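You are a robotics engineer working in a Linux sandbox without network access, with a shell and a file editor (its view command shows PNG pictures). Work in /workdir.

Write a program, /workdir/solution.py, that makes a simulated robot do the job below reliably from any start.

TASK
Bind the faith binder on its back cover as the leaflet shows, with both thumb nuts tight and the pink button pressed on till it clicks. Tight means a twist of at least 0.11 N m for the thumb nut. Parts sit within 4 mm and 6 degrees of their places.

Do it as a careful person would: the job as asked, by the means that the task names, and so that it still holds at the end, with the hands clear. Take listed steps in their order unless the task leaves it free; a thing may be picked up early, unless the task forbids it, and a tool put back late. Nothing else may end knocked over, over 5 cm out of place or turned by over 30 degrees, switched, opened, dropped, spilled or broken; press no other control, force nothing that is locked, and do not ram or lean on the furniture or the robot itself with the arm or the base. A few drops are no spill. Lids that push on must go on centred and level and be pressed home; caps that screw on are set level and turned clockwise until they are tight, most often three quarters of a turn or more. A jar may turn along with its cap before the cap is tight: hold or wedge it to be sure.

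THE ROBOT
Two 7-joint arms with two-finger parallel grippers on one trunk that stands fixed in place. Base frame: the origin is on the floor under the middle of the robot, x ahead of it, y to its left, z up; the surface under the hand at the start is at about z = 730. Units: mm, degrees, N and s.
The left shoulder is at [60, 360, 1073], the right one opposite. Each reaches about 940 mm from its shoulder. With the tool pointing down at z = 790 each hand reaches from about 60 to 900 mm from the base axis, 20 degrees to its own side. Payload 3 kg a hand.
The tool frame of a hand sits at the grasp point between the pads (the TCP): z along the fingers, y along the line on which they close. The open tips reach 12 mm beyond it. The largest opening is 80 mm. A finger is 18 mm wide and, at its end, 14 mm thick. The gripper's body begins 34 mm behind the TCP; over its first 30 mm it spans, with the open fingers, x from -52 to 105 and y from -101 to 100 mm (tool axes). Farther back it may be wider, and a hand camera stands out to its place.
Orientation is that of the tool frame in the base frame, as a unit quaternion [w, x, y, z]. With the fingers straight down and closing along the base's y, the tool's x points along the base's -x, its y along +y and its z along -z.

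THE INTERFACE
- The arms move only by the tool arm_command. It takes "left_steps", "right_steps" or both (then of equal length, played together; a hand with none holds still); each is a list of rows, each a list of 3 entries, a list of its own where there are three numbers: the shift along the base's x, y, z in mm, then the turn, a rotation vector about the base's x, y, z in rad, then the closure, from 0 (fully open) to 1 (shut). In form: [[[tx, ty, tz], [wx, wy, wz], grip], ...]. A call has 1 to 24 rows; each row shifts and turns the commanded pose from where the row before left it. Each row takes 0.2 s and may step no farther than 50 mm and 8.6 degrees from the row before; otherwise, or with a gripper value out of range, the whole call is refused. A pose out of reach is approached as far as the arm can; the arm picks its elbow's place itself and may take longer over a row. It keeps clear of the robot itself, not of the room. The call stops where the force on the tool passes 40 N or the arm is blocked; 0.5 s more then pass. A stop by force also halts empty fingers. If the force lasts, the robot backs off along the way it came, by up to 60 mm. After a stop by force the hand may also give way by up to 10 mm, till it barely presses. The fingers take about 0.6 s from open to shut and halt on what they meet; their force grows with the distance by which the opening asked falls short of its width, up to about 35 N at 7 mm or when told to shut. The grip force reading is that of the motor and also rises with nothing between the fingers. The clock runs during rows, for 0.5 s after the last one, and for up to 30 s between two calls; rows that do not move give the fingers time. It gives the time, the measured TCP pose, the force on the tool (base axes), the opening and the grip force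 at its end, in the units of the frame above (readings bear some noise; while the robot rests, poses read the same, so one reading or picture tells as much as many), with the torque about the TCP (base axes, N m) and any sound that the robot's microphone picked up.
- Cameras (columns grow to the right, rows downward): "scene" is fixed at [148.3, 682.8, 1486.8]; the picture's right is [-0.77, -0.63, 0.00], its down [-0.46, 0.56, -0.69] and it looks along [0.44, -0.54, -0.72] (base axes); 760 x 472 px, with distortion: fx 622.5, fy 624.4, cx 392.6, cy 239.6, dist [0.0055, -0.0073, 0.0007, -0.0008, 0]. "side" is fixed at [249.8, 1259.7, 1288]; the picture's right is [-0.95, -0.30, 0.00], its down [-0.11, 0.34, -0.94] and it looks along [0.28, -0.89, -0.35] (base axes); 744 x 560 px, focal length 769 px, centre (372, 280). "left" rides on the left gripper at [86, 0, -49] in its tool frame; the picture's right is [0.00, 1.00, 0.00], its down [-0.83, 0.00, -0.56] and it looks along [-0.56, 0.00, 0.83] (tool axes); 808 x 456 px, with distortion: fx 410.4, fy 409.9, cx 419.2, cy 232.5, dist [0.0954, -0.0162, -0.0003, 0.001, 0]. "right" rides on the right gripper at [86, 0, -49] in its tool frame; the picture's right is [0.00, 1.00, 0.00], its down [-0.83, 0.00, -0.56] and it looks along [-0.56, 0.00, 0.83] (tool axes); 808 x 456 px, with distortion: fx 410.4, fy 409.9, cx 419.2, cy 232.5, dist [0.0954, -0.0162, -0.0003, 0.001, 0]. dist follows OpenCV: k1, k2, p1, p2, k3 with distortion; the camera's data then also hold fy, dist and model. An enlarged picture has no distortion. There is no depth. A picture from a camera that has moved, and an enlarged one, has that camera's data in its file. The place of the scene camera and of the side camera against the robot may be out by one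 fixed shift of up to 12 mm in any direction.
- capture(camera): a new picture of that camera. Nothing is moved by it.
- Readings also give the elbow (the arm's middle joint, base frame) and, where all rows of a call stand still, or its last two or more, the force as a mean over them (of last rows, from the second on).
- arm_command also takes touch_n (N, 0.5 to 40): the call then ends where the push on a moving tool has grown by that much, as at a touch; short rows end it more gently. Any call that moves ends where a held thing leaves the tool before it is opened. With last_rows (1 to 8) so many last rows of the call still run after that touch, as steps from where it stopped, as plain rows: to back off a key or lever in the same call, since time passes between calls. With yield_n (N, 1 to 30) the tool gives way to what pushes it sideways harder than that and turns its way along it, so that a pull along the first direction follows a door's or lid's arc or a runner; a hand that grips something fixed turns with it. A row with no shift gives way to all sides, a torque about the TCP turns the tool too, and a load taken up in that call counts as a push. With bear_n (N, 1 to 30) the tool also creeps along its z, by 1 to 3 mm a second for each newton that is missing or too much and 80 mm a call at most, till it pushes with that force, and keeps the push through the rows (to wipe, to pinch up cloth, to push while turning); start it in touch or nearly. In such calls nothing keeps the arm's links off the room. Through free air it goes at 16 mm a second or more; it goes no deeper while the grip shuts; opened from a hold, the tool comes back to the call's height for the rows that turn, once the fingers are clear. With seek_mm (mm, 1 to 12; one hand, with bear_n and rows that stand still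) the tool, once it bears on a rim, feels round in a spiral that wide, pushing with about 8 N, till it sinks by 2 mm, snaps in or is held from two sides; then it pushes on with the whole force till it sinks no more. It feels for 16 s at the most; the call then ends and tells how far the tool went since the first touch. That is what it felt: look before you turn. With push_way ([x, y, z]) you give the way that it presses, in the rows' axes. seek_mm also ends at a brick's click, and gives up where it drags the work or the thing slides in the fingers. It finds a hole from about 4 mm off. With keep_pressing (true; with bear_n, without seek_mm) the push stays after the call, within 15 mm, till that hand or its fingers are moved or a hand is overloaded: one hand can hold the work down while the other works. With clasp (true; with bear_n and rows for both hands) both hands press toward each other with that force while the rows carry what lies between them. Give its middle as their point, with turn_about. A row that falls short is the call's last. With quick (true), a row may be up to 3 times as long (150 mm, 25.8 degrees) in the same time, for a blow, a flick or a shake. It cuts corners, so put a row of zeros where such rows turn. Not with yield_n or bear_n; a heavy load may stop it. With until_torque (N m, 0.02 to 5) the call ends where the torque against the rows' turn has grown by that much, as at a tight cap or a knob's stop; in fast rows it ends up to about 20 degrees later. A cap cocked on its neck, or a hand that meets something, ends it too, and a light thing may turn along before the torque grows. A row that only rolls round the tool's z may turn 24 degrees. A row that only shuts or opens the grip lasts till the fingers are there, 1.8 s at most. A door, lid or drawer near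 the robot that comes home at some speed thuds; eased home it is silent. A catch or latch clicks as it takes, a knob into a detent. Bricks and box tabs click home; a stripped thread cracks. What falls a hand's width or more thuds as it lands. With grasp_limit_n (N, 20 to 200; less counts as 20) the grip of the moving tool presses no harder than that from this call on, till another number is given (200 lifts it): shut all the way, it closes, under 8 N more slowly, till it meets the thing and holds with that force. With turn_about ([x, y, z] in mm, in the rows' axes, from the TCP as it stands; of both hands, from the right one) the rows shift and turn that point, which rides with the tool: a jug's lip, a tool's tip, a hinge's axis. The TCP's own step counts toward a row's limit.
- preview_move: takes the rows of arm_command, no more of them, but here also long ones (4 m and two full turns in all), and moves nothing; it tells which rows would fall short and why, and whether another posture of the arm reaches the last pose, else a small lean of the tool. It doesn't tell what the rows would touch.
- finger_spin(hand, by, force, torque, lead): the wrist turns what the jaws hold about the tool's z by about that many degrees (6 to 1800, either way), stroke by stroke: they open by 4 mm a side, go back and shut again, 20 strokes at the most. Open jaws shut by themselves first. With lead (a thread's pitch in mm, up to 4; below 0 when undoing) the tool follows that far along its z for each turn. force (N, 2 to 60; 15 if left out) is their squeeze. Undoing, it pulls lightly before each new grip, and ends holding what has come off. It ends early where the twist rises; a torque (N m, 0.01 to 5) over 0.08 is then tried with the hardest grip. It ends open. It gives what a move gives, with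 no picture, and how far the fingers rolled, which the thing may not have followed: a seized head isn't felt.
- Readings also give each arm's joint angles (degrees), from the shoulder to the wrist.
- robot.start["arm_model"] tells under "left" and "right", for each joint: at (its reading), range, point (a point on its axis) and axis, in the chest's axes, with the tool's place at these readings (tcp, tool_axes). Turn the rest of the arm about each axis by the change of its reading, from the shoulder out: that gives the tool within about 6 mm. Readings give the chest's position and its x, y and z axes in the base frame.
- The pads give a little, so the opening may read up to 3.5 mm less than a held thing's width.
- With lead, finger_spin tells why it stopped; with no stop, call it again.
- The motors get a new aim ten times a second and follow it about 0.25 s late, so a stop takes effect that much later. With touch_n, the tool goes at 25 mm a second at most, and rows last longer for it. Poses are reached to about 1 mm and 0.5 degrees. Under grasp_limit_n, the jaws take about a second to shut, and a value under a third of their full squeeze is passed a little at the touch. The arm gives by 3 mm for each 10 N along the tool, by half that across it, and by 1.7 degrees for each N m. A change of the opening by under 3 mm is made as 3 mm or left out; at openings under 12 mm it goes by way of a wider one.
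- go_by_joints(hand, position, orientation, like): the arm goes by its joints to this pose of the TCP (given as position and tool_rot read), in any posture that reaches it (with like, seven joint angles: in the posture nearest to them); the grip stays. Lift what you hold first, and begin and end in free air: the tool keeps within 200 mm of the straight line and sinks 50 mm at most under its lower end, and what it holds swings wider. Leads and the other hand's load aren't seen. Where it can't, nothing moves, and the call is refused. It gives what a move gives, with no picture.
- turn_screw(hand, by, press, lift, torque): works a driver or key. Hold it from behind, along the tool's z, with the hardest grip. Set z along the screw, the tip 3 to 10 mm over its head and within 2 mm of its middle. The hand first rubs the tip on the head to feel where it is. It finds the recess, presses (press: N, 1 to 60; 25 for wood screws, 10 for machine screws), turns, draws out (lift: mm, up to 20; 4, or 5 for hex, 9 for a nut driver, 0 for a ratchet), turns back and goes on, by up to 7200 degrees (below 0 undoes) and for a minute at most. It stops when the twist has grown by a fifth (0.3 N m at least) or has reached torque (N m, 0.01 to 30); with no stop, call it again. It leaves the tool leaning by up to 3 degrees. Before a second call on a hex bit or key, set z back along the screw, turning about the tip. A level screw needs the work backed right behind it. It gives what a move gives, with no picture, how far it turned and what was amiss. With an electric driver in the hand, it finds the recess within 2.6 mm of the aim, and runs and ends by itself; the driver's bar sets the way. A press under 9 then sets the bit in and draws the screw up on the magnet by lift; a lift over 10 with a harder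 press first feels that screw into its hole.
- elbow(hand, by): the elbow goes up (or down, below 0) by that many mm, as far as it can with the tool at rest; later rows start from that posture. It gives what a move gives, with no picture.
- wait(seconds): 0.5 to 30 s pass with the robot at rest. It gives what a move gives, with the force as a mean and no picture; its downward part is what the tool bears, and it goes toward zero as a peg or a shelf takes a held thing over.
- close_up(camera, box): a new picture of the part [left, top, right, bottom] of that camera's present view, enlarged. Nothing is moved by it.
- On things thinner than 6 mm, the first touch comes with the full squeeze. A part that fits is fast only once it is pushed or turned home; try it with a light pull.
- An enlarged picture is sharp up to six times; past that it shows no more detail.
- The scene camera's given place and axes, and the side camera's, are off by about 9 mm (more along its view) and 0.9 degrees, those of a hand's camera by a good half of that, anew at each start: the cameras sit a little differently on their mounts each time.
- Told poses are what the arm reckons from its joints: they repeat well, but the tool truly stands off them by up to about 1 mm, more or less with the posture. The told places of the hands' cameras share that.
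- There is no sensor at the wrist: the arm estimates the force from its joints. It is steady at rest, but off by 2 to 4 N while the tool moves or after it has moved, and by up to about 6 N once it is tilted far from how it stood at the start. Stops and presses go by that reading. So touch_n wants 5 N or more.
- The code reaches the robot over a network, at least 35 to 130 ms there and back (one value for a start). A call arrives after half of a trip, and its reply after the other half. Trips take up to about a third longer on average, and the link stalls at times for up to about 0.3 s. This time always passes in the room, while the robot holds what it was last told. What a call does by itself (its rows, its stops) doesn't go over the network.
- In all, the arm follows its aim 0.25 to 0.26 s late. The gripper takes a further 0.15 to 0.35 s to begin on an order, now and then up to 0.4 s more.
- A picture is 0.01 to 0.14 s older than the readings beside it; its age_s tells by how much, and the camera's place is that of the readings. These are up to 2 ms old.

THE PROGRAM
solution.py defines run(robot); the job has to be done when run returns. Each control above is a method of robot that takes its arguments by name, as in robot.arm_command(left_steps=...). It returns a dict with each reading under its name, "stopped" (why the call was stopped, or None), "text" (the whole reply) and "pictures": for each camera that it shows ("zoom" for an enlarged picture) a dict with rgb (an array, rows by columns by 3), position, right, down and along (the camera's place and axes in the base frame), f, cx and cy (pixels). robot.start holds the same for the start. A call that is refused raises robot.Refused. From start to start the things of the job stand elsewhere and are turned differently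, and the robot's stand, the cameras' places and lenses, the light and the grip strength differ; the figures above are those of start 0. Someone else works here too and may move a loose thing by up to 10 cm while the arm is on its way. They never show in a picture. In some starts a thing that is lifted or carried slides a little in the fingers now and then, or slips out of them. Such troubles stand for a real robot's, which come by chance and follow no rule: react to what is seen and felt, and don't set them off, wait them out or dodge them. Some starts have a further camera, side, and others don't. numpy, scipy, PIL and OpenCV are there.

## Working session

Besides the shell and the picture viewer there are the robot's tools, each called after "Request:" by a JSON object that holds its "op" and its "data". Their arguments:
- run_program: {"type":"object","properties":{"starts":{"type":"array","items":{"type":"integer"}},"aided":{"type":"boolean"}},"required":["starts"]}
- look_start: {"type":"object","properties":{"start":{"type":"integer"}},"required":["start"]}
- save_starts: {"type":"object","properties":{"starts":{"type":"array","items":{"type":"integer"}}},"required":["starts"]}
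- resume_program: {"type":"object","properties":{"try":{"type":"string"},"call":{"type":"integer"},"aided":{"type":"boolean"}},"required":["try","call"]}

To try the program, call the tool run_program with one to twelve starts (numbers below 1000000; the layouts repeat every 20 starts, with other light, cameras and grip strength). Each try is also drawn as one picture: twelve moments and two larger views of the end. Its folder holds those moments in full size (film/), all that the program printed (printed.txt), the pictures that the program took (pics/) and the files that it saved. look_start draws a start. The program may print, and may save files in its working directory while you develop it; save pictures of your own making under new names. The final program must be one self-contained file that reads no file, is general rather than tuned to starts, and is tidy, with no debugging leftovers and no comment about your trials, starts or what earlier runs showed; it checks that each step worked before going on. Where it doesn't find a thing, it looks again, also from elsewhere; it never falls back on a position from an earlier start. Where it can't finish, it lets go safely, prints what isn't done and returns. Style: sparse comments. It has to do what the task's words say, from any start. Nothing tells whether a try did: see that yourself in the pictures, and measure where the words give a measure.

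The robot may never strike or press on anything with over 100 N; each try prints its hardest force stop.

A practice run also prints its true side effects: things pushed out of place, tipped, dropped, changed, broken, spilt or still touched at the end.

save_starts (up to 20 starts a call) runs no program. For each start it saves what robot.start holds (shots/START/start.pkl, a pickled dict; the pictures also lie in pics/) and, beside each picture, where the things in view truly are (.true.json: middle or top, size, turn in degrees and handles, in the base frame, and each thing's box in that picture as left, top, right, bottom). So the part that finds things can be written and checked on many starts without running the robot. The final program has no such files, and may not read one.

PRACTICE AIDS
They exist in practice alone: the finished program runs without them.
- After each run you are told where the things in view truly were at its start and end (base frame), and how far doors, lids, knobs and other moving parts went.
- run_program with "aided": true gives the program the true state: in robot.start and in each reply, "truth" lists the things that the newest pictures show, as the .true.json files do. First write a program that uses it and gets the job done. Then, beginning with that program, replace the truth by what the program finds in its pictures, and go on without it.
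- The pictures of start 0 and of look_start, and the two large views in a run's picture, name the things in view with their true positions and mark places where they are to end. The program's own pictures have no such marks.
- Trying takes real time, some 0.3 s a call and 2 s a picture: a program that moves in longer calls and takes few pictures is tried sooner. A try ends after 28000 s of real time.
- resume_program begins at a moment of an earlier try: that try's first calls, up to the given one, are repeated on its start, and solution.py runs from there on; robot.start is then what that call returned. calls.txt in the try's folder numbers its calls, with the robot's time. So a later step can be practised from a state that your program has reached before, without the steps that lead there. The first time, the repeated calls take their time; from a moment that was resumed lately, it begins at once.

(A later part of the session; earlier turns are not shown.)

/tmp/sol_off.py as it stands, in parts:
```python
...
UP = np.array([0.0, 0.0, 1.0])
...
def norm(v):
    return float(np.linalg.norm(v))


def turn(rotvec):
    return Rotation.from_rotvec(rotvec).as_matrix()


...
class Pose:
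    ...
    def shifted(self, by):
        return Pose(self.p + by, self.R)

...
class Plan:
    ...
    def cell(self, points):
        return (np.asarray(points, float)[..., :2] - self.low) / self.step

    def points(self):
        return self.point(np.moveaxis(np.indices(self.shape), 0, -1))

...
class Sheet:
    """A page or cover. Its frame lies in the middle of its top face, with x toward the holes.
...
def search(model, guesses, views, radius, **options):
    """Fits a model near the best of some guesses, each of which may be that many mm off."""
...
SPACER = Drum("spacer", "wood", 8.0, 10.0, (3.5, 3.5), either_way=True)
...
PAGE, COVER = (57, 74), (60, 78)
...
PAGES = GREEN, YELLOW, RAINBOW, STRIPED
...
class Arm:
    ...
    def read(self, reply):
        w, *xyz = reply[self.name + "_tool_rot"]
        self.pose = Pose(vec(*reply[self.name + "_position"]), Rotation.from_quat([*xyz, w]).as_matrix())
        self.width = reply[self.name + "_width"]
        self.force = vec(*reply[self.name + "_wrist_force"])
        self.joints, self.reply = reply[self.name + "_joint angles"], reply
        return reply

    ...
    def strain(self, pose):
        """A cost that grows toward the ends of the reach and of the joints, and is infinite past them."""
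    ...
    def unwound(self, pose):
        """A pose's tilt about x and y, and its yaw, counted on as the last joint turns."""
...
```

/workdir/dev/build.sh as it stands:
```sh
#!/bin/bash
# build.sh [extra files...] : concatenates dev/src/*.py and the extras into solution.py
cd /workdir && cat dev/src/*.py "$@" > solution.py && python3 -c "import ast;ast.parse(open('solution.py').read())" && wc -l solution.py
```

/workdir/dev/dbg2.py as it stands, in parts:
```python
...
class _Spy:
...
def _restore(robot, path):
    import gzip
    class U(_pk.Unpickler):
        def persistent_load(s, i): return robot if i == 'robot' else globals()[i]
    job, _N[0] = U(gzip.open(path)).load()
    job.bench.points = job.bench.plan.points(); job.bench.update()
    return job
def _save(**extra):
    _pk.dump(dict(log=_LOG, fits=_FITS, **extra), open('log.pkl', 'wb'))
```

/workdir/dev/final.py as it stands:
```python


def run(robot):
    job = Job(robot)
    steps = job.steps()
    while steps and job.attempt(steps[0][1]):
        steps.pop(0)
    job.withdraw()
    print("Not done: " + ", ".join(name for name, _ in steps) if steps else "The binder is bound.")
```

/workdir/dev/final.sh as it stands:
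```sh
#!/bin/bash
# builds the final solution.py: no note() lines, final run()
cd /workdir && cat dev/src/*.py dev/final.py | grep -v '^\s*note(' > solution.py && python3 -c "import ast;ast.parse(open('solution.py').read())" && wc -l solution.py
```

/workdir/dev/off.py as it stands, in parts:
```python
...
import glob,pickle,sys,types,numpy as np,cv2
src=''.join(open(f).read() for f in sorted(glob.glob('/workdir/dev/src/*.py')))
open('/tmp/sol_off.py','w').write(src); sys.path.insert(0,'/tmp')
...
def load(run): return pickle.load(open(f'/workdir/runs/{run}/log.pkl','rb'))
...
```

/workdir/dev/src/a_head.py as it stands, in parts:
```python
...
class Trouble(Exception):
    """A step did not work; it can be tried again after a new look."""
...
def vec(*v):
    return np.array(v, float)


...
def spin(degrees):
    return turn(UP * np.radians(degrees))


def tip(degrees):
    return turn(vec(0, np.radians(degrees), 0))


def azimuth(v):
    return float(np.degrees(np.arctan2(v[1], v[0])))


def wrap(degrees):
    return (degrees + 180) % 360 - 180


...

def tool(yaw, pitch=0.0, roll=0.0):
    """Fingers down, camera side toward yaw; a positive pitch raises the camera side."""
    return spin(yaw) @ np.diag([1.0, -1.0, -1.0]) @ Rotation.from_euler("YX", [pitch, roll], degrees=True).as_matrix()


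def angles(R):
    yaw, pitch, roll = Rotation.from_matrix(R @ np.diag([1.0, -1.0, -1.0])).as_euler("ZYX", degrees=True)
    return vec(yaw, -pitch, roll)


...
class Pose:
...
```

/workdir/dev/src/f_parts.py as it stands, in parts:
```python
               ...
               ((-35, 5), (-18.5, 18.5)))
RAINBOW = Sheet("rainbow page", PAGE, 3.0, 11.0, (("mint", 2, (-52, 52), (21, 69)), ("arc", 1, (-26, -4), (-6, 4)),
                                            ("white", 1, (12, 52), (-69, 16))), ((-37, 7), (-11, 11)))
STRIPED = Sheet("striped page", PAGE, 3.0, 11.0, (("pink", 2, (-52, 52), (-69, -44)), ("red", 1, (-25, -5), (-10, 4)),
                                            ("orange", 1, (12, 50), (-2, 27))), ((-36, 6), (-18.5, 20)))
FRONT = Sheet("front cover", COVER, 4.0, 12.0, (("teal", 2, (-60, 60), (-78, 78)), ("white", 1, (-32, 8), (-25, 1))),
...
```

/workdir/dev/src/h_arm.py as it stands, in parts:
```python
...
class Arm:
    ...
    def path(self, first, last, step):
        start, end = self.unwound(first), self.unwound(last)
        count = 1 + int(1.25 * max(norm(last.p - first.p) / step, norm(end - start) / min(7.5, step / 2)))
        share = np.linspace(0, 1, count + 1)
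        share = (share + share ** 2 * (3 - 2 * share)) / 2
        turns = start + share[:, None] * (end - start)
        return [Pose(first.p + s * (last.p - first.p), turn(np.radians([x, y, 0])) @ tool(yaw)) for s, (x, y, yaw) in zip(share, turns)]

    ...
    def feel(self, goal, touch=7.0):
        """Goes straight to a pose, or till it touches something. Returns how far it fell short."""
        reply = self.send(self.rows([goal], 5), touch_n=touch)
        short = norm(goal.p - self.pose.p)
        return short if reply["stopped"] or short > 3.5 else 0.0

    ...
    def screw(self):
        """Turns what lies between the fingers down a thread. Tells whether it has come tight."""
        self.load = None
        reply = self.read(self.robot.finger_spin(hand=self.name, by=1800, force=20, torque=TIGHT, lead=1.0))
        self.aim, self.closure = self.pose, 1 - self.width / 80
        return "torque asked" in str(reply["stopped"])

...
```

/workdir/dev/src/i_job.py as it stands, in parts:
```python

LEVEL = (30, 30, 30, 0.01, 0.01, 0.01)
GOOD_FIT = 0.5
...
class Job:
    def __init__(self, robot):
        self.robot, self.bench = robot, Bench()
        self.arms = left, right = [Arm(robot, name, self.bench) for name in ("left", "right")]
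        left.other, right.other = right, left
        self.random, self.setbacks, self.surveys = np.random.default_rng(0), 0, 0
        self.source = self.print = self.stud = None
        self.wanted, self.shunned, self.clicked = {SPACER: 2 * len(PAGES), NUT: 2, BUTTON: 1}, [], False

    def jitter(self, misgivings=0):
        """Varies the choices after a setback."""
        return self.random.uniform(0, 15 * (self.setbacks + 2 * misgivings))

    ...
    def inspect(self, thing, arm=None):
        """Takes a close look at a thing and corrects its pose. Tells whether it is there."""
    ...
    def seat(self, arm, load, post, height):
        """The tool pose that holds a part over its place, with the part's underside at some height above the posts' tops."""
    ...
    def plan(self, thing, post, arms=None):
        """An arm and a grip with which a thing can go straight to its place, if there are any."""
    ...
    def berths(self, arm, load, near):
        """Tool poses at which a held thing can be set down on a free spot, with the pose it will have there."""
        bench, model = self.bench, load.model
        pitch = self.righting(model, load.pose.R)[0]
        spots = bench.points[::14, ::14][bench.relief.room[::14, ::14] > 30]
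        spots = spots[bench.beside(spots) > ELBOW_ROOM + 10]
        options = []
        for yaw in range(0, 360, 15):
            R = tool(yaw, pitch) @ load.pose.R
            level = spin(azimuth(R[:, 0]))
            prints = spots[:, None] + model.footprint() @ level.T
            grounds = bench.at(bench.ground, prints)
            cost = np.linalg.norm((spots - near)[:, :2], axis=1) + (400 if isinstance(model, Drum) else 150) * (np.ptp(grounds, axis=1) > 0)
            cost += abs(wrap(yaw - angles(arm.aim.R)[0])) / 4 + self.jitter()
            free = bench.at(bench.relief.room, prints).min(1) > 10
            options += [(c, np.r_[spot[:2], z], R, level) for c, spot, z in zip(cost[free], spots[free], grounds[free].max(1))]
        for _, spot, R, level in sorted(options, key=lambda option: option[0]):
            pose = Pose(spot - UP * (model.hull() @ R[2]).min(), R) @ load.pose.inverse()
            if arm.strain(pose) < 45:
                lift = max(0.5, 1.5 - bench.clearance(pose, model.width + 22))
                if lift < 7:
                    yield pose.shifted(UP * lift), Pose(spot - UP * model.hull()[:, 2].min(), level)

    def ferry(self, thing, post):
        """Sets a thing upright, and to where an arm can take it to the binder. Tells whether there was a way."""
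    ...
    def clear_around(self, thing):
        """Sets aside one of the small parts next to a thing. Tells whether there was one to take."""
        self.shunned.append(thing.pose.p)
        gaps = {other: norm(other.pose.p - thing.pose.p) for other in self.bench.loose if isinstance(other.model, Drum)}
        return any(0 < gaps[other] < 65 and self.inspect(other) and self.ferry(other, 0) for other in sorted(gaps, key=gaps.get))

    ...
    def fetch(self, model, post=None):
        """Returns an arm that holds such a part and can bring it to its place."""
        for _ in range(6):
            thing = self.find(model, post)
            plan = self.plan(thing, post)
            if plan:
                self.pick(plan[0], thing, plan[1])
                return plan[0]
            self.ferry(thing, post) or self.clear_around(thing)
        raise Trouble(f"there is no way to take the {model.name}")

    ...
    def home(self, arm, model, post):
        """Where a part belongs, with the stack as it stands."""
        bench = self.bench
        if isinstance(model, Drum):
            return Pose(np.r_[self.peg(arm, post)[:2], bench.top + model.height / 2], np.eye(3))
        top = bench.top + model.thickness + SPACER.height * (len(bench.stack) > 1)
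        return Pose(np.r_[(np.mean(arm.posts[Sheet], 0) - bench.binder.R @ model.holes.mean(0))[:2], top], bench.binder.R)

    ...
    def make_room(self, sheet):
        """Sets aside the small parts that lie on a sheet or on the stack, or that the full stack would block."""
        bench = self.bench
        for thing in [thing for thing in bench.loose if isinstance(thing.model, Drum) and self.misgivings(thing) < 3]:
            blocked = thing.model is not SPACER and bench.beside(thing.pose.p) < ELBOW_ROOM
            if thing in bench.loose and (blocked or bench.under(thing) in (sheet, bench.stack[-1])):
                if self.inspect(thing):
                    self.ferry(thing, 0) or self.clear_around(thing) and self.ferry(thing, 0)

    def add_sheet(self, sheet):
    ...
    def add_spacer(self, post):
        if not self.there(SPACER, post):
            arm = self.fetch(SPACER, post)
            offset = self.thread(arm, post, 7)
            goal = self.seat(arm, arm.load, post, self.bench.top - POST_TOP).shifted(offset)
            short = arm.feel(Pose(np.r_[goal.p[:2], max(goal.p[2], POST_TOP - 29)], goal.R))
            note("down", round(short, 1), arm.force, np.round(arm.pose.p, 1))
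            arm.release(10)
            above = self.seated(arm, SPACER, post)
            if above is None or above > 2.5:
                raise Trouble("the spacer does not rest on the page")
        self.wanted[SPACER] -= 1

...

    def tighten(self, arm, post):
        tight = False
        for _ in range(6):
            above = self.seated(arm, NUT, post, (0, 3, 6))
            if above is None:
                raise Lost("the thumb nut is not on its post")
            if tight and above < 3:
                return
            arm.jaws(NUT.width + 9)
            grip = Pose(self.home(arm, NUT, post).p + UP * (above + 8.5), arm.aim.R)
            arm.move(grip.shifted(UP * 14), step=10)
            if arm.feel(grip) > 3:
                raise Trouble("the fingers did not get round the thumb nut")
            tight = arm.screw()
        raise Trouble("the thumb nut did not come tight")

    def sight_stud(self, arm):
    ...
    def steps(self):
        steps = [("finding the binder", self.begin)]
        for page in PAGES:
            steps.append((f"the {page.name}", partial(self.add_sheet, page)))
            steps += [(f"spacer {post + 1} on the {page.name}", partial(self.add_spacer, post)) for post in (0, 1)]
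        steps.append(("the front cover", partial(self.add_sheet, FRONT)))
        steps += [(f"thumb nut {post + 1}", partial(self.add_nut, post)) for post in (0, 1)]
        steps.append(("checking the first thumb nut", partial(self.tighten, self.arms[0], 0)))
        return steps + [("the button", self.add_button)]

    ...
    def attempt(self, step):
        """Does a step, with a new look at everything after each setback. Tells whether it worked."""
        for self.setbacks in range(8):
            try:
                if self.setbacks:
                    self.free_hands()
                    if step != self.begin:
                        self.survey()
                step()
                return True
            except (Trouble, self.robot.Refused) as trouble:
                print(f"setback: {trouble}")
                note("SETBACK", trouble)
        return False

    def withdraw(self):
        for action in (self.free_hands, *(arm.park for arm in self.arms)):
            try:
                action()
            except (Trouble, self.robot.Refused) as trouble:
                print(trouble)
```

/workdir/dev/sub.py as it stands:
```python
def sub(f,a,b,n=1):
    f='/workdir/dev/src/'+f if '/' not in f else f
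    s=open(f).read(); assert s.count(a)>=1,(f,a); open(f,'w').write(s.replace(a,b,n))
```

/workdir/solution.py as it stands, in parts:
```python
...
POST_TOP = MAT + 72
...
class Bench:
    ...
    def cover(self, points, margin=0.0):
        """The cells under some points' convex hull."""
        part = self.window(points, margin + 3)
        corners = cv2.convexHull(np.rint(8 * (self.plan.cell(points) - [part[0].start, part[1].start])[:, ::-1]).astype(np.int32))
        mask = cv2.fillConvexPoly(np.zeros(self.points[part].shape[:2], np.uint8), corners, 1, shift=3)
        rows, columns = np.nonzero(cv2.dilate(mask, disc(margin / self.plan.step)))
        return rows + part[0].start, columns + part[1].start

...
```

```bash
cd /workdir && tail -42 runs/026_start66/notes.txt | cut -c1-200; tail -5 runs/026_start66/calls.txt | cut -c1-200; cat dev/dbg2.py; python3 - <<'E'
import pickle
L=pickle.load(open('/workdir/runs/026_start66/log.pkl','rb'))
print(type(L), len(L))
E
```

```text
[490|p120] thread 0.0 sunk 5.8 [-1.3  2.3  5.7]
[491|p120]    < finger_spin {'fingers rolled': '1120.0', 'strokes': '7'}
[494|p121] seated thumb nut [-0.2 -0.6  3.8] 0.6 0.81
[498|p121]    < finger_spin {'stopped': 'the twist at the wrist rose to the torque asked for', 'fingers rolled': '1070.0', 'strokes': '8'}
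[500|p122] seated thumb nut [0.5 0.  1. ] 0.3 0.82
[500|p122] DONE thumb nut 1
[500|p122] === state 14 after call 500
[502|p123] inspect thumb nut [684.4 256.8 743.6] 1 0.75
[505|p124] hover left thumb nut [-0.2 -0.4  0.1] 0.81 [135.  -0.   0.]
[509|p125] at grip [-0.   -0.27  0.3 ] 0.86 [-1.16 -0.81  8.69] 0.0
[510|p125] caught 20.0 -0.7
[513|p126] in hand [-1.51  0.58  8.61] [-0.35  1.39 -0.09] [ 0.3  0.3 -0. ] 0.89 20.0
[518|p127] in hand [-1.41  0.54  8.46] [ 0.1  -0.04 -0.15] [-0.1 -0.3 -0. ] 0.88 20.0
[518|p127] thread 3.8 sunk 5.4 [ 0.6 -0.1  1.4]
[519|p127]    < finger_spin {'fingers rolled': '1140.0', 'strokes': '7'}
[522|p128] seated thumb nut [-0.   0.7  3.7] 0.7 0.82
[526|p128]    < finger_spin {'stopped': 'the twist at the wrist rose to the torque asked for', 'fingers rolled': '1029.0', 'strokes': '8'}
[528|p129] seated thumb nut [-0.4  0.4  1.4] 0.8 0.81
[528|p129] DONE thumb nut 2
[528|p129] === state 15 after call 528
[530|p130] seated thumb nut [0.  0.2 1.2] 0.4 0.81
[534|p130]    < finger_spin {'stopped': 'the twist at the wrist rose to the torque asked for', 'fingers rolled': '271.0', 'strokes': '5'}
[536|p131] seated thumb nut [0.1 0.2 1. ] 0.3 0.82
[536|p131] DONE checking the first thumb nut
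[536|p131] === state 16 after call 536
[539|p132] inspect button [610.1 -91.8 743.9] 1 0.88
[539|p132] ferry right [-165.   -0.    0.] [568.  78. 744.] [180.  -1.   0.]
[542|p133] hover right button [-0.  -0.   0.3] 0.85 [-165.   -0.    0.]
[546|p134] at grip [ 0.08 -0.03 -0.03] 0.78 [ 0.24 -0.11  8.49] 0.0
[547|p134] caught 22.9 -1.3
[555|p135] inspect button [569.3  78.2 735.5] 2 0.83
[558|p136] hover left button [-0.4 -0.1  0.4] 0.83 [165.  -0.   0.]
[562|p137] at grip [ 0.03 -0.04 -0.11] 0.71 [ 0.11 -0.18  8.33] 0.0
[563|p137] caught 22.9 -1.4
[568|p139] stud [-0.1  0.8 -0.3] 0.72
[570|p140] in hand [0.14 0.57 8.44] [0.02 0.75 0.11] [-0.1 -0.1 -0. ] 0.76 22.9
[574|p140] button 4.5 [-0.1 -1.5  0.1]
[575|p140]    < arm_command {'heard': 'snap'}
[576|p140] pressed True [ 0.4 -2.   3.5] [696.5  68.3 810. ]
[579|p141] seated button [0.4 0.7 0.9] 1.6 0.76
[579|p141] DONE the button
[579|p141] === state 17 after call 579
580 1214.4 s arm_command
581 1215.8 s arm_command
582 1217.0 s arm_command
583 1220.5 s arm_command
584 1221.5 s arm_command


import pickle as _pk, os as _os, time as _time, json as _json, sys as _sys
np.set_printoptions(suppress=True, precision=2, linewidth=200)
_LOG, _FITS, _N = [], [], [0]
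_out = open('notes.txt', 'w'); _jf = open('joints.txt', 'w')
def note(*a):
    print(f'[{_N[0]}|p{len(_LOG) - 1}]', *a, file=_out, flush=True)
def _keep(tag, view, **extra):
    view.index = len(_LOG)
    ok, buf = cv2.imencode('.jpg', view.raw, [cv2.IMWRITE_JPEG_QUALITY, 97, cv2.IMWRITE_JPEG_SAMPLING_FACTOR, cv2.IMWRITE_JPEG_SAMPLING_FACTOR_444])
    _LOG.append(dict(tag=tag, png=buf.tobytes(), p=view.told.p, R=view.told.R, f=view.f, c=view.centre, hand=(view.hand.p, view.hand.R), opening=view.opening, call=_N[0], **extra))
_look, _fit, _search = Arm.look, fit, search
def _look2(self, *a):
    v = _look(self, *a); _keep('', v, arm=self.name, fix=(self.fix.p, self.fix.R), gain=self.gain); return v
Arm.look = _look2
_depth = [0]
def _name(m): return [k for k, v in globals().items() if v is m][0]
def _rec(model, guess, views, res):
    if not _depth[0]: _FITS.append(dict(model=_name(model), guess=(guess.p, guess.R), views=[v.index for v in views], pose=(res[0].p, res[0].R), score=res[1]))
def fit(model, pose, views, *a, **k):
    r = _fit(model, pose, views, *a, **k); _rec(model, pose, views, r); return r
def search(model, guesses, views, *a, **k):
    _depth[0] += 1
    try: r = _search(model, guesses, views, *a, **k)
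    finally: _depth[0] -= 1
    _rec(model, guesses[0], views, r); return r
class _Spy:
    def __init__(s, r): s._r = r
    def __getattr__(s, n):
        f = getattr(s._r, n)
        if not callable(f) or n == 'Refused': return f
        def g(**k):
            _N[0] += 1
            r = f(**k)
            for h in ('left', 'right'):
                if (h + '_steps' in k or k.get('hand') == h) and h + '_elbow' in r:
                    w, *xyz = r[h + '_tool_rot']
                    print(_N[0], n[:5], h[0], *np.round(r[h + '_position']).astype(int), '|', *np.round(angles(Rotation.from_quat([*xyz, w]).as_matrix())).astype(int), '| q', *np.round(r[h + '_joint angles']).astype(int), '| e', *np.round(r[h + '_elbow']).astype(int), '| w', r[h + '_width'], file=_jf, flush=True)
            extra = {q: r[q] for q in r if not q.startswith(('left', 'right', 'chest', 'hardest', 'stops so')) and q not in ('text', 'clock', 'pictures', 'truth') and r[q]}
            extra = {q: str(v)[:70] for q, v in extra.items() if not q.startswith("stopped in")}
            if extra and "changed by as much" not in str(r.get("stopped")): note("   <", n, extra)
            return r
        return g
class _Pk(_pk.Pickler):
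    def persistent_id(s, o):
        if isinstance(o, _Spy): return 'robot'
        if isinstance(o, (Drum, Sheet, Pin)): return _name(o)
        if isinstance(o, type) and o.__name__ in ('Drum', 'Sheet', 'Pin', 'Pose', 'Thing', 'Arm', 'Bench', 'Job', 'Plan', 'Relief'): return o.__name__
def _dump(job, k):
    import gzip
    b = job.bench; keep = b.points, b.relief, b.hue
    b.points = b.relief = b.hue = None
    with gzip.open(f'state{k}.pkl', 'wb', compresslevel=1) as f: _Pk(f).dump((job, _N[0]))
    b.points, b.relief, b.hue = keep
    note('=== state', k, 'after call', _N[0])
def _restore(robot, path):
    import gzip
    class U(_pk.Unpickler):
        def persistent_load(s, i): return robot if i == 'robot' else globals()[i]
    job, _N[0] = U(gzip.open(path)).load()
    job.bench.points = job.bench.plan.points(); job.bench.update()
    return job
def _save(**extra):
    _pk.dump(dict(log=_LOG, fits=_FITS, **extra), open('log.pkl', 'wb'))
<class 'dict'> 2
```

```bash
cd /workdir && cp -r dev/src dev/bak/src5 && python3 - <<'E'
import sys; sys.path.insert(0,'dev')
from sub import sub
sub('a_head.py','''def tool(yaw, pitch=0.0, roll=0.0):
    """Fingers down, camera side toward yaw; a positive pitch raises the camera side."""
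    return spin(yaw) @ np.diag([1.0, -1.0, -1.0]) @ Rotation.from_euler("YX", [pitch, roll], degrees=True).as_matrix()


def angles(R):
    yaw, pitch, roll = Rotation.from_matrix(R @ np.diag([1.0, -1.0, -1.0])).as_euler("ZYX", degrees=True)
    return vec(yaw, -pitch, roll)
''','''def tool(yaw, pitch=0.0):
    """Fingers down, camera side toward yaw; a positive pitch raises the camera side."""
    return spin(yaw) @ np.diag([1.0, -1.0, -1.0]) @ tip(pitch)
''')
sub('/workdir/dev/dbg2.py','def note(*a):','''def angles(R):
    yaw, pitch, roll = Rotation.from_matrix(R @ np.diag([1.0, -1.0, -1.0])).as_euler("ZYX", degrees=True)
    return vec(yaw, -pitch, roll)
def note(*a):''')
sub('i_job.py','wrap(yaw - angles(arm.aim.R)[0])','wrap(yaw - azimuth(arm.aim.R[:, 0]))')
sub('i_job.py','''            self.ferry(thing, post) or self.clear_around(thing)
''','''            if not self.ferry(thing, post):
                self.clear_around(thing)
''')
sub('i_job.py','''                if self.inspect(thing):
                    self.ferry(thing, 0) or self.clear_around(thing) and self.ferry(thing, 0)
''','''                if self.inspect(thing) and not self.ferry(thing, 0) and self.clear_around(thing):
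                    self.ferry(thing, 0)
''')
sub('i_job.py','''            short = arm.feel(Pose(np.r_[goal.p[:2], max(goal.p[2], POST_TOP - 29)], goal.R))
            note("down", round(short, 1), arm.force, np.round(arm.pose.p, 1))
''','''            arm.feel(Pose(np.r_[goal.p[:2], max(goal.p[2], POST_TOP - 29)], goal.R))
            note("down", arm.force, np.round(arm.pose.p, 1))
''')
sub('h_arm.py','''Tells whether it has come tight."""''','''Returns whether it came tight, and the degrees turned."""''')
sub('h_arm.py','''return "torque asked" in str(reply["stopped"])''','''return "torque asked" in str(reply["stopped"]), abs(float(reply.get("fingers rolled", 0)))''')
sub('i_job.py','''    def tighten(self, arm, post):
        tight = False
''','''    def tighten(self, arm, post):
        """Turns a nut till it is tight and down on the cover. Returns the degrees that this took."""
        tight, total = False, 0.0
''')
sub('i_job.py','''            if tight and above < 3:
                return
''','''            if tight and above < 3:
                return total
''')
sub('i_job.py','''            tight = arm.screw()
        raise Trouble("the thumb nut did not come tight")
''','''            tight, turned = arm.screw()
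            total += turned
        raise Trouble("the thumb nut did not come tight")

    def even_nuts(self):
        """Tightening one nut can slacken the other, so they take turns till one no longer moves."""
        for post in (0, 1, 0, 1):
            if self.tighten(self.arms[0], post) < 20:
                return
''')
sub('i_job.py','''        steps.append(("checking the first thumb nut", partial(self.tighten, self.arms[0], 0)))
        return steps + [("the button", self.add_button)]''','''        return steps + [("checking both thumb nuts", self.even_nuts), ("the button", self.add_button)]''')
E
cat > dev/p6.py <<'E'


def run(robot):
    robot = _Spy(robot)
    job = _restore(robot, '/workdir/runs/026_start66/state17.pkl')
    for post in (1, 0, 1, 0):
        print(post, job.tighten(job.arms[0], post), job.arms[0].reply['text'] if post == 0 else '')
    job.withdraw()
    _save()
E
bash dev/build.sh dev/dbg2.py dev/p6.py; python3 - <<'E'
import sys; sys.path.insert(0,'/workdir')
import numpy as np
from scipy.spatial.transform import Rotation
import os; os.chdir('/tmp')
import solution as S
print(np.abs(S.tool(37,21)-S.spin(37)@np.diag([1.,-1,-1])@Rotation.from_euler("YX",[21,0],degrees=True).as_matrix()).max())
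E
```

```text
1735 solution.py
0.0
```

Request:
{"op": "resume_program", "data": {"try": "026_start66", "call": 579}}

```text
start 66: the program ran to its end; ended at 1378 s after 39 calls; force stops 0; side effects: none; picture: runs/027_start66/film.png
truly, at the start (base frame, mm): green album page middle [827.0, -236.0, 744.0], turned -90.0 degrees; wooden spacer middle [514.0, 21.0, 735.0], turned 98.0 degrees; wooden spacer middle [690.0, -5.0, 743.0], turned -143.0 degrees; yellow album page middle [827.0, 250.0, 744.0], turned -90.0 degrees; wooden spacer middle [576.0, -33.0, 737.0], turned 41.0 degrees; wooden spacer middle [584.0, -324.0, 735.0], turned 84.0 degrees; rainbow album page middle [916.0, 418.0, 744.0], turned -114.0 degrees; wooden spacer middle [628.0, -22.0, 743.0], turned -58.0 degrees; wooden spacer middle [468.0, -179.0, 735.0], turned 12.0 degrees; striped album page middle [794.0, -83.0, 744.0], turned 0.0 degrees; wooden spacer middle [440.0, -76.0, 735.0], turned 57.0 degrees; wooden spacer middle [537.0, 80.0, 735.0], turned 9.0 degrees; front cover middle [662.0, 408.0, 745.0], turned -6.0 degrees; thumb nut middle [619.0, 228.0, 744.0], turned -166.0 degrees; thumb nut middle [683.0, 256.0, 744.0], turned 75.0 degrees; pink cover button middle [610.0, -92.0, 743.0], turned -53.0 degrees
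truly, at the end (base frame, mm): green album page middle [735.0, 81.0, 748.0], turned -91.0 degrees; wooden spacer middle [695.0, 128.0, 763.0], turned 106.0 degrees; wooden spacer middle [775.0, 127.0, 750.0], turned -63.0 degrees; yellow album page middle [735.0, 81.0, 761.0], turned -91.0 degrees; wooden spacer middle [776.0, 127.0, 776.0], turned -121.0 degrees; wooden spacer middle [696.0, 129.0, 789.0], turned 60.0 degrees; rainbow album page middle [736.0, 83.0, 774.0], turned -91.0 degrees; wooden spacer middle [695.0, 127.0, 750.0], turned -31.0 degrees; wooden spacer middle [776.0, 128.0, 789.0], turned -2.0 degrees; striped album page middle [736.0, 82.0, 787.0], turned -90.0 degrees; wooden spacer middle [696.0, 129.0, 776.0], turned 60.0 degrees; wooden spacer middle [775.0, 128.0, 763.0], turned 57.0 degrees; front cover middle [736.0, 80.0, 801.0], turned -91.0 degrees; thumb nut middle [775.0, 128.0, 805.0], turned -137.0 degrees; thumb nut middle [695.0, 128.0, 805.0], turned 110.0 degrees; pink cover button middle [696.0, 69.0, 803.0], turned -54.0 degrees
1 2.0 
0 374.0 clock: 1300.4
left_position: [774.8, 128.0, 840.2]
left_tool_rot: [0.0, -0.002, 1.0, -0.002]
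left_wrist_force: [1.0, -1.4, -0.5]
left_wrist_torque: [0.06, 0.11, -0.03]
left_width: 34.0
left_gripper_force: 0.1
left_joint angles: [-9.5, 62.3, 42.9, 70.1, -42.3, 63.1, 36.4]
left_elbow: [373.0, 354.8, 1165.9]
right_position: [540.4, -299.1, 1019.8]
right_tool_rot: [0.0, 0.003, 1.0, 0.001]
right_wrist_force: [0.8, 0.4, 1.1]
right_wrist_torque: [-0.14, -0.01, -0.02]
right_width: 37.0
right_gripper_force: 0.1
right_joint angles: [42.1, -8.7, -34.4, 134.9, -6.1, 52.4, 12.1]
right_elbow: [106.0, -381.9, 1395.9]
left joints allow a turn about the tool's z of: [250.0, -110.0]
chest position: [0.0, -0.0, 1072.9]
chest axes: [[1.0, 0.0, 0.0], [0.0, 1.0, 0.0], [0.0, 0.0, 1.0]]
1 2.0 
0 271.0 clock: 1369.8
left_position: [775.4, 128.3, 839.4]
left_tool_rot: [0.002, -0.001, 1.0, -0.001]
left_wrist_force: [-1.7, 0.3, 0.1]
left_wrist_torque: [-0.04, -0.1, -0.06]
left_width: 34.4
left_gripper_force: 0.0
left_joint angles: [11.7, 53.1, 9.0, 72.2, -8.8, 55.1, 22.2]
left_elbow: [353.0, 286.0, 1197.0]
right_position: [540.5, -299.1, 1019.8]
right_tool_rot: [0.0, 0.003, 1.0, 0.001]
right_wrist_force: [-0.1, -0.1, 0.5]
right_wrist_torque: [-0.02, -0.17, -0.11]
right_width: 37.0
right_gripper_force: 0.0
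right_joint angles: [42.0, -8.7, -34.3, 134.9, -6.1, 52.4, 12.1]
right_elbow: [106.0, -381.9, 1395.9]
left joints allow a turn about the tool's z of: [250.0, -110.0]
chest position: [0.0, -0.0, 1072.9]
chest axes: [[1.0, 0.0, 0.0], [0.0, 1.0, 0.0], [0.0, 0.0, 1.0]]
```

```bash
cd /workdir && ls dev/p6.py dev/resume.txt 2>&1; cat runs/027_start66/notes.txt | cut -c1-200; grep -n "finger" runs/027_start66/joints.txt | head; cat > solution.py <<'E'
def run(robot):
    robot.wait(seconds=0.5)
E
```

```text
ls: cannot access 'dev/resume.txt': No such file or directory
dev/p6.py
[581|p0] seated thumb nut [0.4 0.7 1.3] 0.7 0.82
[585|p0]    < finger_spin {'stopped': 'the twist at the wrist rose to the torque asked for', 'fingers rolled': '2.0', 'strokes': '2'}
[587|p1] seated thumb nut [1.  0.7 0.8] 0.4 0.82
[589|p2] seated thumb nut [ 0.9 -0.5  0.9] 0.3 0.82
[593|p2]    < finger_spin {'stopped': 'the twist at the wrist rose to the torque asked for', 'fingers rolled': '374.0', 'strokes': '7'}
[596|p3] seated thumb nut [ 0.3 -0.5  1.3] 0.9 0.82
[599|p4] seated thumb nut [0.8 0.5 0.8] 0.4 0.82
[603|p4]    < finger_spin {'stopped': 'the twist at the wrist rose to the torque asked for', 'fingers rolled': '2.0', 'strokes': '2'}
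[605|p5] seated thumb nut [1.1 0.4 0.8] 0.4 0.82
[607|p6] seated thumb nut [ 0.7 -0.4  0.8] 0.3 0.82
[611|p6]    < finger_spin {'stopped': 'the twist at the wrist rose to the torque asked for', 'fingers rolled': '271.0', 'strokes': '5'}
[613|p7] seated thumb nut [ 0.9 -0.4  1. ] 0.4 0.83
```

Request:
{"op": "resume_program", "data": {"try": "026_start66", "call": 579}}

```text
start 66: the program ran to its end; ended at 1214 s after 1 calls; force stops 0; side effects: none; picture: runs/028_start66/film.png
truly, at the start (base frame, mm): green album page middle [827.0, -236.0, 744.0], turned -90.0 degrees; wooden spacer middle [514.0, 21.0, 735.0], turned 98.0 degrees; wooden spacer middle [690.0, -5.0, 743.0], turned -143.0 degrees; yellow album page middle [827.0, 250.0, 744.0], turned -90.0 degrees; wooden spacer middle [576.0, -33.0, 737.0], turned 41.0 degrees; wooden spacer middle [584.0, -324.0, 735.0], turned 84.0 degrees; rainbow album page middle [916.0, 418.0, 744.0], turned -114.0 degrees; wooden spacer middle [628.0, -22.0, 743.0], turned -58.0 degrees; wooden spacer middle [468.0, -179.0, 735.0], turned 12.0 degrees; striped album page middle [794.0, -83.0, 744.0], turned 0.0 degrees; wooden spacer middle [440.0, -76.0, 735.0], turned 57.0 degrees; wooden spacer middle [537.0, 80.0, 735.0], turned 9.0 degrees; front cover middle [662.0, 408.0, 745.0], turned -6.0 degrees; thumb nut middle [619.0, 228.0, 744.0], turned -166.0 degrees; thumb nut middle [683.0, 256.0, 744.0], turned 75.0 degrees; pink cover button middle [610.0, -92.0, 743.0], turned -53.0 degrees
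truly, at the end (base frame, mm): green album page middle [735.0, 82.0, 748.0], turned -90.0 degrees; wooden spacer middle [695.0, 128.0, 763.0], turned 106.0 degrees; wooden spacer middle [775.0, 128.0, 750.0], turned -62.0 degrees; yellow album page middle [735.0, 82.0, 761.0], turned -90.0 degrees; wooden spacer middle [776.0, 129.0, 776.0], turned -120.0 degrees; wooden spacer middle [695.0, 129.0, 789.0], turned 61.0 degrees; rainbow album page middle [736.0, 83.0, 774.0], turned -90.0 degrees; wooden spacer middle [695.0, 128.0, 750.0], turned -30.0 degrees; wooden spacer middle [775.0, 129.0, 789.0], turned -1.0 degrees; striped album page middle [736.0, 83.0, 787.0], turned -90.0 degrees; wooden spacer middle [695.0, 129.0, 776.0], turned 61.0 degrees; wooden spacer middle [774.0, 128.0, 763.0], turned 57.0 degrees; front cover middle [736.0, 82.0, 801.0], turned -90.0 degrees; thumb nut middle [775.0, 129.0, 805.0], turned -137.0 degrees; thumb nut middle [695.0, 129.0, 805.0], turned 110.0 degrees; pink cover button middle [696.0, 70.0, 803.0], turned -53.0 degrees
```

```bash
cd /workdir && python3 - <<'E'
import sys; sys.path.insert(0,'dev')
from sub import sub
sub('h_arm.py','''Returns whether it came tight, and the degrees turned."""''','''Tells whether it has come tight."""''')
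sub('h_arm.py','''return "torque asked" in str(reply["stopped"]), abs(float(reply.get("fingers rolled", 0)))''','''return "torque asked" in str(reply["stopped"])''')
sub('i_job.py','''        """Turns a nut till it is tight and down on the cover. Returns the degrees that this took."""
        tight, total = False, 0.0
''','''        """Turns a nut till it is tight and is seen to be down on the cover."""
        tight = False
''')
sub('i_job.py','''                return total
''','''                return
''')
sub('i_job.py','''            tight, turned = arm.screw()
            total += turned
        raise Trouble("the thumb nut did not come tight")

    def even_nuts(self):
        """Tightening one nut can slacken the other, so they take turns till one no longer moves."""
        for post in (0, 1, 0, 1):
            if self.tighten(self.arms[0], post) < 20:
                return
''','''            tight = arm.screw()
        raise Trouble("the thumb nut did not come tight")
''')
sub('i_job.py','''        return steps + [("checking both thumb nuts", self.even_nuts), ("the button", self.add_button)]''','''        steps.append(("checking the first thumb nut", partial(self.tighten, self.arms[0], 0)))
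        return steps + [("the button", self.add_button)]''')
sub('i_job.py','''        self.source = self.print = self.stud = None
''','''        self.faults = Trouble, robot.Refused, cv2.error, ValueError
        self.source = self.print = self.stud = None
''')
sub('i_job.py','except (Trouble, self.robot.Refused) as trouble','except self.faults as trouble',2)
E
bash dev/final.sh; diff <(cat dev/bak/src5/*.py) <(cat dev/src/*.py); awk 'length>128{print FILENAME": "FNR": "length": "$0}' solution.py; python3 -m pyflakes solution.py 2>&1 | head
```

```text
1646 solution.py
62c62
< def tool(yaw, pitch=0.0, roll=0.0):
---
> def tool(yaw, pitch=0.0):
64,69c64
<     return spin(yaw) @ np.diag([1.0, -1.0, -1.0]) @ Rotation.from_euler("YX", [pitch, roll], degrees=True).as_matrix()
< 
< 
< def angles(R):
<     yaw, pitch, roll = Rotation.from_matrix(R @ np.diag([1.0, -1.0, -1.0])).as_euler("ZYX", degrees=True)
<     return vec(yaw, -pitch, roll)
---
>     return spin(yaw) @ np.diag([1.0, -1.0, -1.0]) @ tip(pitch)
1068a1064
>         self.faults = Trouble, robot.Refused, cv2.error, ValueError
1320c1316
<             cost += abs(wrap(yaw - angles(arm.aim.R)[0])) / 4 + self.jitter()
---
>             cost += abs(wrap(yaw - azimuth(arm.aim.R[:, 0]))) / 4 + self.jitter()
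1419c1415,1416
<             self.ferry(thing, post) or self.clear_around(thing)
---
>             if not self.ferry(thing, post):
>                 self.clear_around(thing)
1510,1511c1507,1508
<                 if self.inspect(thing):
<                     self.ferry(thing, 0) or self.clear_around(thing) and self.ferry(thing, 0)
---
>                 if self.inspect(thing) and not self.ferry(thing, 0) and self.clear_around(thing):
>                     self.ferry(thing, 0)
1539,1540c1536,1537
<             short = arm.feel(Pose(np.r_[goal.p[:2], max(goal.p[2], POST_TOP - 29)], goal.R))
<             note("down", round(short, 1), arm.force, np.round(arm.pose.p, 1))
---
>             arm.feel(Pose(np.r_[goal.p[:2], max(goal.p[2], POST_TOP - 29)], goal.R))
>             note("down", arm.force, np.round(arm.pose.p, 1))
1556a1554
>         """Turns a nut till it is tight and is seen to be down on the cover."""
1645c1643
<             except (Trouble, self.robot.Refused) as trouble:
---
>             except self.faults as trouble:
1654c1652
<             except (Trouble, self.robot.Refused) as trouble:
---
>             except self.faults as trouble:
solution.py: 290: 137:         rounded = (self.bevel > 0) & (eye[2] > high) & (points[:, 2] == high - self.bevel) & (points[:, :2] @ eye[:2] > self.radius ** 2)
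solution.py: 665: 130:         corners = cv2.convexHull(np.rint(8 * (self.plan.cell(points) - [part[0].start, part[1].start])[:, ::-1]).astype(np.int32))
solution.py: 936: 136:         return [Pose(first.p + s * (last.p - first.p), turn(np.radians([x, y, 0])) @ tool(yaw)) for s, (x, y, yaw) in zip(share, turns)]
solution.py: 1149: 133:                 pose, score = search(POST, [Pose(guess, np.eye(3))], [view], 8, reaches=(1, 0.5, 0.3), give=(9, 9, 0.01) + LEVEL[3:])
solution.py: 1168: 129:                     cost = arm.strain(pose) + abs(pitch - 8) + 200 * hidden + 60 * (arm is not arms[0]) + self.jitter(misgivings)
solution.py: 1297: 142:                 if max(arm.strain(self.seat(arm, load, post, height)) for height in (15, -50 if model in (SPACER, *PAGES) else -15)) < np.inf:
solution.py: 1313: 140:             cost = np.linalg.norm((spots - near)[:, :2], axis=1) + (400 if isinstance(model, Drum) else 150) * (np.ptp(grounds, axis=1) > 0)
solution.py: 1345: 129:         return any(0 < gaps[other] < 65 and self.inspect(other) and self.ferry(other, 0) for other in sorted(gaps, key=gaps.get))
solution.py: 1482: 133:         pose, score = search(model, [home.shifted(UP * z) for z in heights], [view], 3, reaches=(2, 1, 0.5), give=(3, 3, 3, 3, 3, 3))
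solution.py: 1566: 130:         pose, score = search(STUD, [Pose(self.stud, np.eye(3))], views, 6, reaches=(1.5, 1, 0.5, 0.3), give=(9, 9, 2) + LEVEL[3:])
python3.13: No module named pyflakes
```

```bash
cd /workdir && python3 - <<'E'
import sys,glob; sys.path.insert(0,'dev')
from sub import sub
def any_sub(a,b):
    fs=[f for f in sorted(glob.glob('/workdir/dev/src/*.py')) if a in open(f).read()]
    assert len(fs)==1,(a,fs); sub(fs[0],a,b)
any_sub('''        rounded = (self.bevel > 0) & (eye[2] > high) & (points[:, 2] == high - self.bevel) & (points[:, :2] @ eye[:2] > self.radius ** 2)
''','''        near_rim = (points[:, 2] == high - self.bevel) & (points[:, :2] @ eye[:2] > self.radius ** 2)
        rounded = near_rim & (self.bevel > 0) & (eye[2] > high)
''')
any_sub('''        corners = cv2.convexHull(np.rint(8 * (self.plan.cell(points) - [part[0].start, part[1].start])[:, ::-1]).astype(np.int32))
''','''        cells = self.plan.cell(points) - [part[0].start, part[1].start]
        corners = cv2.convexHull(np.rint(8 * cells[:, ::-1]).astype(np.int32))
''')
any_sub('''        return [Pose(first.p + s * (last.p - first.p), turn(np.radians([x, y, 0])) @ tool(yaw)) for s, (x, y, yaw) in zip(share, turns)]
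''','''        return [Pose(first.p + s * (last.p - first.p), turn(np.radians([x, y, 0])) @ tool(yaw))
                for s, (x, y, yaw) in zip(share, turns)]
''')
any_sub('''[view], 8, reaches=(1, 0.5, 0.3), give=(9, 9, 0.01) + LEVEL[3:])
''','''[view], 8,
                                     reaches=(1, 0.5, 0.3), give=(9, 9, 0.01) + UPRIGHT)
''')
any_sub('''views, 6, reaches=(1.5, 1, 0.5, 0.3), give=(9, 9, 2) + LEVEL[3:])
''','''views, 6,
                             reaches=(1.5, 1, 0.5, 0.3), give=(9, 9, 2) + UPRIGHT)
''')
any_sub('LEVEL = (30, 30, 30, 0.01, 0.01, 0.01)','UPRIGHT = (0.01, 0.01, 0.01)')
any_sub('''                    cost = arm.strain(pose) + abs(pitch - 8) + 200 * hidden + 60 * (arm is not arms[0]) + self.jitter(misgivings)
                    options.append((cost + abs(arm.unwound(pose)[2] - arm.unwound(arm.aim)[2]) / 12, arm, pose))
''','''                    cost = arm.strain(pose) + abs(pitch - 8) + 200 * hidden + 60 * (arm is not arms[0])
                    cost += self.jitter(misgivings) + abs(arm.unwound(pose)[2] - arm.unwound(arm.aim)[2]) / 12
                    options.append((cost, arm, pose))
''')
any_sub('''                if max(arm.strain(self.seat(arm, load, post, height)) for height in (15, -50 if model in (SPACER, *PAGES) else -15)) < np.inf:
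''','''                heights = 15, -50 if model in (SPACER, *PAGES) else -15
                if max(arm.strain(self.seat(arm, load, post, height)) for height in heights) < np.inf:
''')
any_sub('''            cost = np.linalg.norm((spots - near)[:, :2], axis=1) + (400 if isinstance(model, Drum) else 150) * (np.ptp(grounds, axis=1) > 0)
''','''            uneven = np.ptp(grounds, axis=1) > 0
            cost = np.linalg.norm((spots - near)[:, :2], axis=1) + uneven * (400 if isinstance(model, Drum) else 150)
''')
any_sub('''        return any(0 < gaps[other] < 65 and self.inspect(other) and self.ferry(other, 0) for other in sorted(gaps, key=gaps.get))
''','''        neighbours = [other for other in sorted(gaps, key=gaps.get) if 0 < gaps[other] < 65]
        return any(self.inspect(other) and self.ferry(other, 0) for other in neighbours)
''')
any_sub('''        pose, score = search(model, [home.shifted(UP * z) for z in heights], [view], 3, reaches=(2, 1, 0.5), give=(3, 3, 3, 3, 3, 3))
''','''        guesses = [home.shifted(UP * z) for z in heights]
        pose, score = search(model, guesses, [view], 3, reaches=(2, 1, 0.5), give=(3, 3, 3, 3, 3, 3))
''')
any_sub('''RAINBOW = Sheet("rainbow page", PAGE, 3.0, 11.0, (("mint", 2, (-52, 52), (21, 69)), ("arc", 1, (-26, -4), (-6, 4)),
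                                            ("white"''','''RAINBOW = Sheet("rainbow page", PAGE, 3.0, 11.0, (("mint", 2, (-52, 52), (21, 69)), ("arc", 1, (-26, -4), (-6, 4)),
                                                  ("white"''')
any_sub('''(-25, -5), (-10, 4)),
                                            ("orange"''','''(-25, -5), (-10, 4)),
                                                  ("orange"''')
E
bash dev/final.sh; grep -n "LEVEL\|note(\|open(\|pickle\|truth\|angles(" solution.py
python3 - <<'E'
# names used but never defined / defined but never used
import ast,builtins,symtable
src=open('/workdir/solution.py').read(); t=ast.parse(src)
top=symtable.symtable(src,'s','exec'); g={s.get_name() for s in top.get_symbols() if s.is_assigned() or s.is_imported() or s.is_namespace()}
def walk(tb):
    for s in tb.get_symbols():
        if s.is_global() and s.is_referenced() and s.get_name() not in g and not hasattr(builtins,s.get_name()): print('undefined',tb.get_name(),s.get_name())
    for c in tb.get_children(): walk(c)
walk(top)
loads={n.id for n in ast.walk(t) if isinstance(n,ast.Name) and isinstance(n.ctx,ast.Load)}|{n.attr for n in ast.walk(t) if isinstance(n,ast.Attribute) and isinstance(n.ctx,ast.Load)}
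print('unused globals',g-loads)
print('unused methods',{n.name for n in ast.walk(t) if isinstance(n,ast.FunctionDef)}-loads)
print('unused attrs',{n.attr for n in ast.walk(t) if isinstance(n,ast.Attribute) and isinstance(n.ctx,ast.Store)}-loads)
for f in ast.walk(t):
    if isinstance(f,ast.FunctionDef):
        st={n.id for n in ast.walk(f) if isinstance(n,ast.Name) and isinstance(n.ctx,ast.Store)}|{a.arg for a in f.args.args}
        ld={n.id for n in ast.walk(f) if isinstance(n,ast.Name) and isinstance(n.ctx,ast.Load)}
        if st-ld-{'_','self'}: print(f.name,st-ld-{'_','self'})
E
md5sum solution.py; cp solution.py dev/bak/final1.py
```

```text
1656 solution.py
unused globals {'run'}
unused methods {'__init__', '__call__', 'run', '__matmul__'}
unused attrs set()
132e3753a3ed38c4896eb5d95d1ec423  solution.py
```

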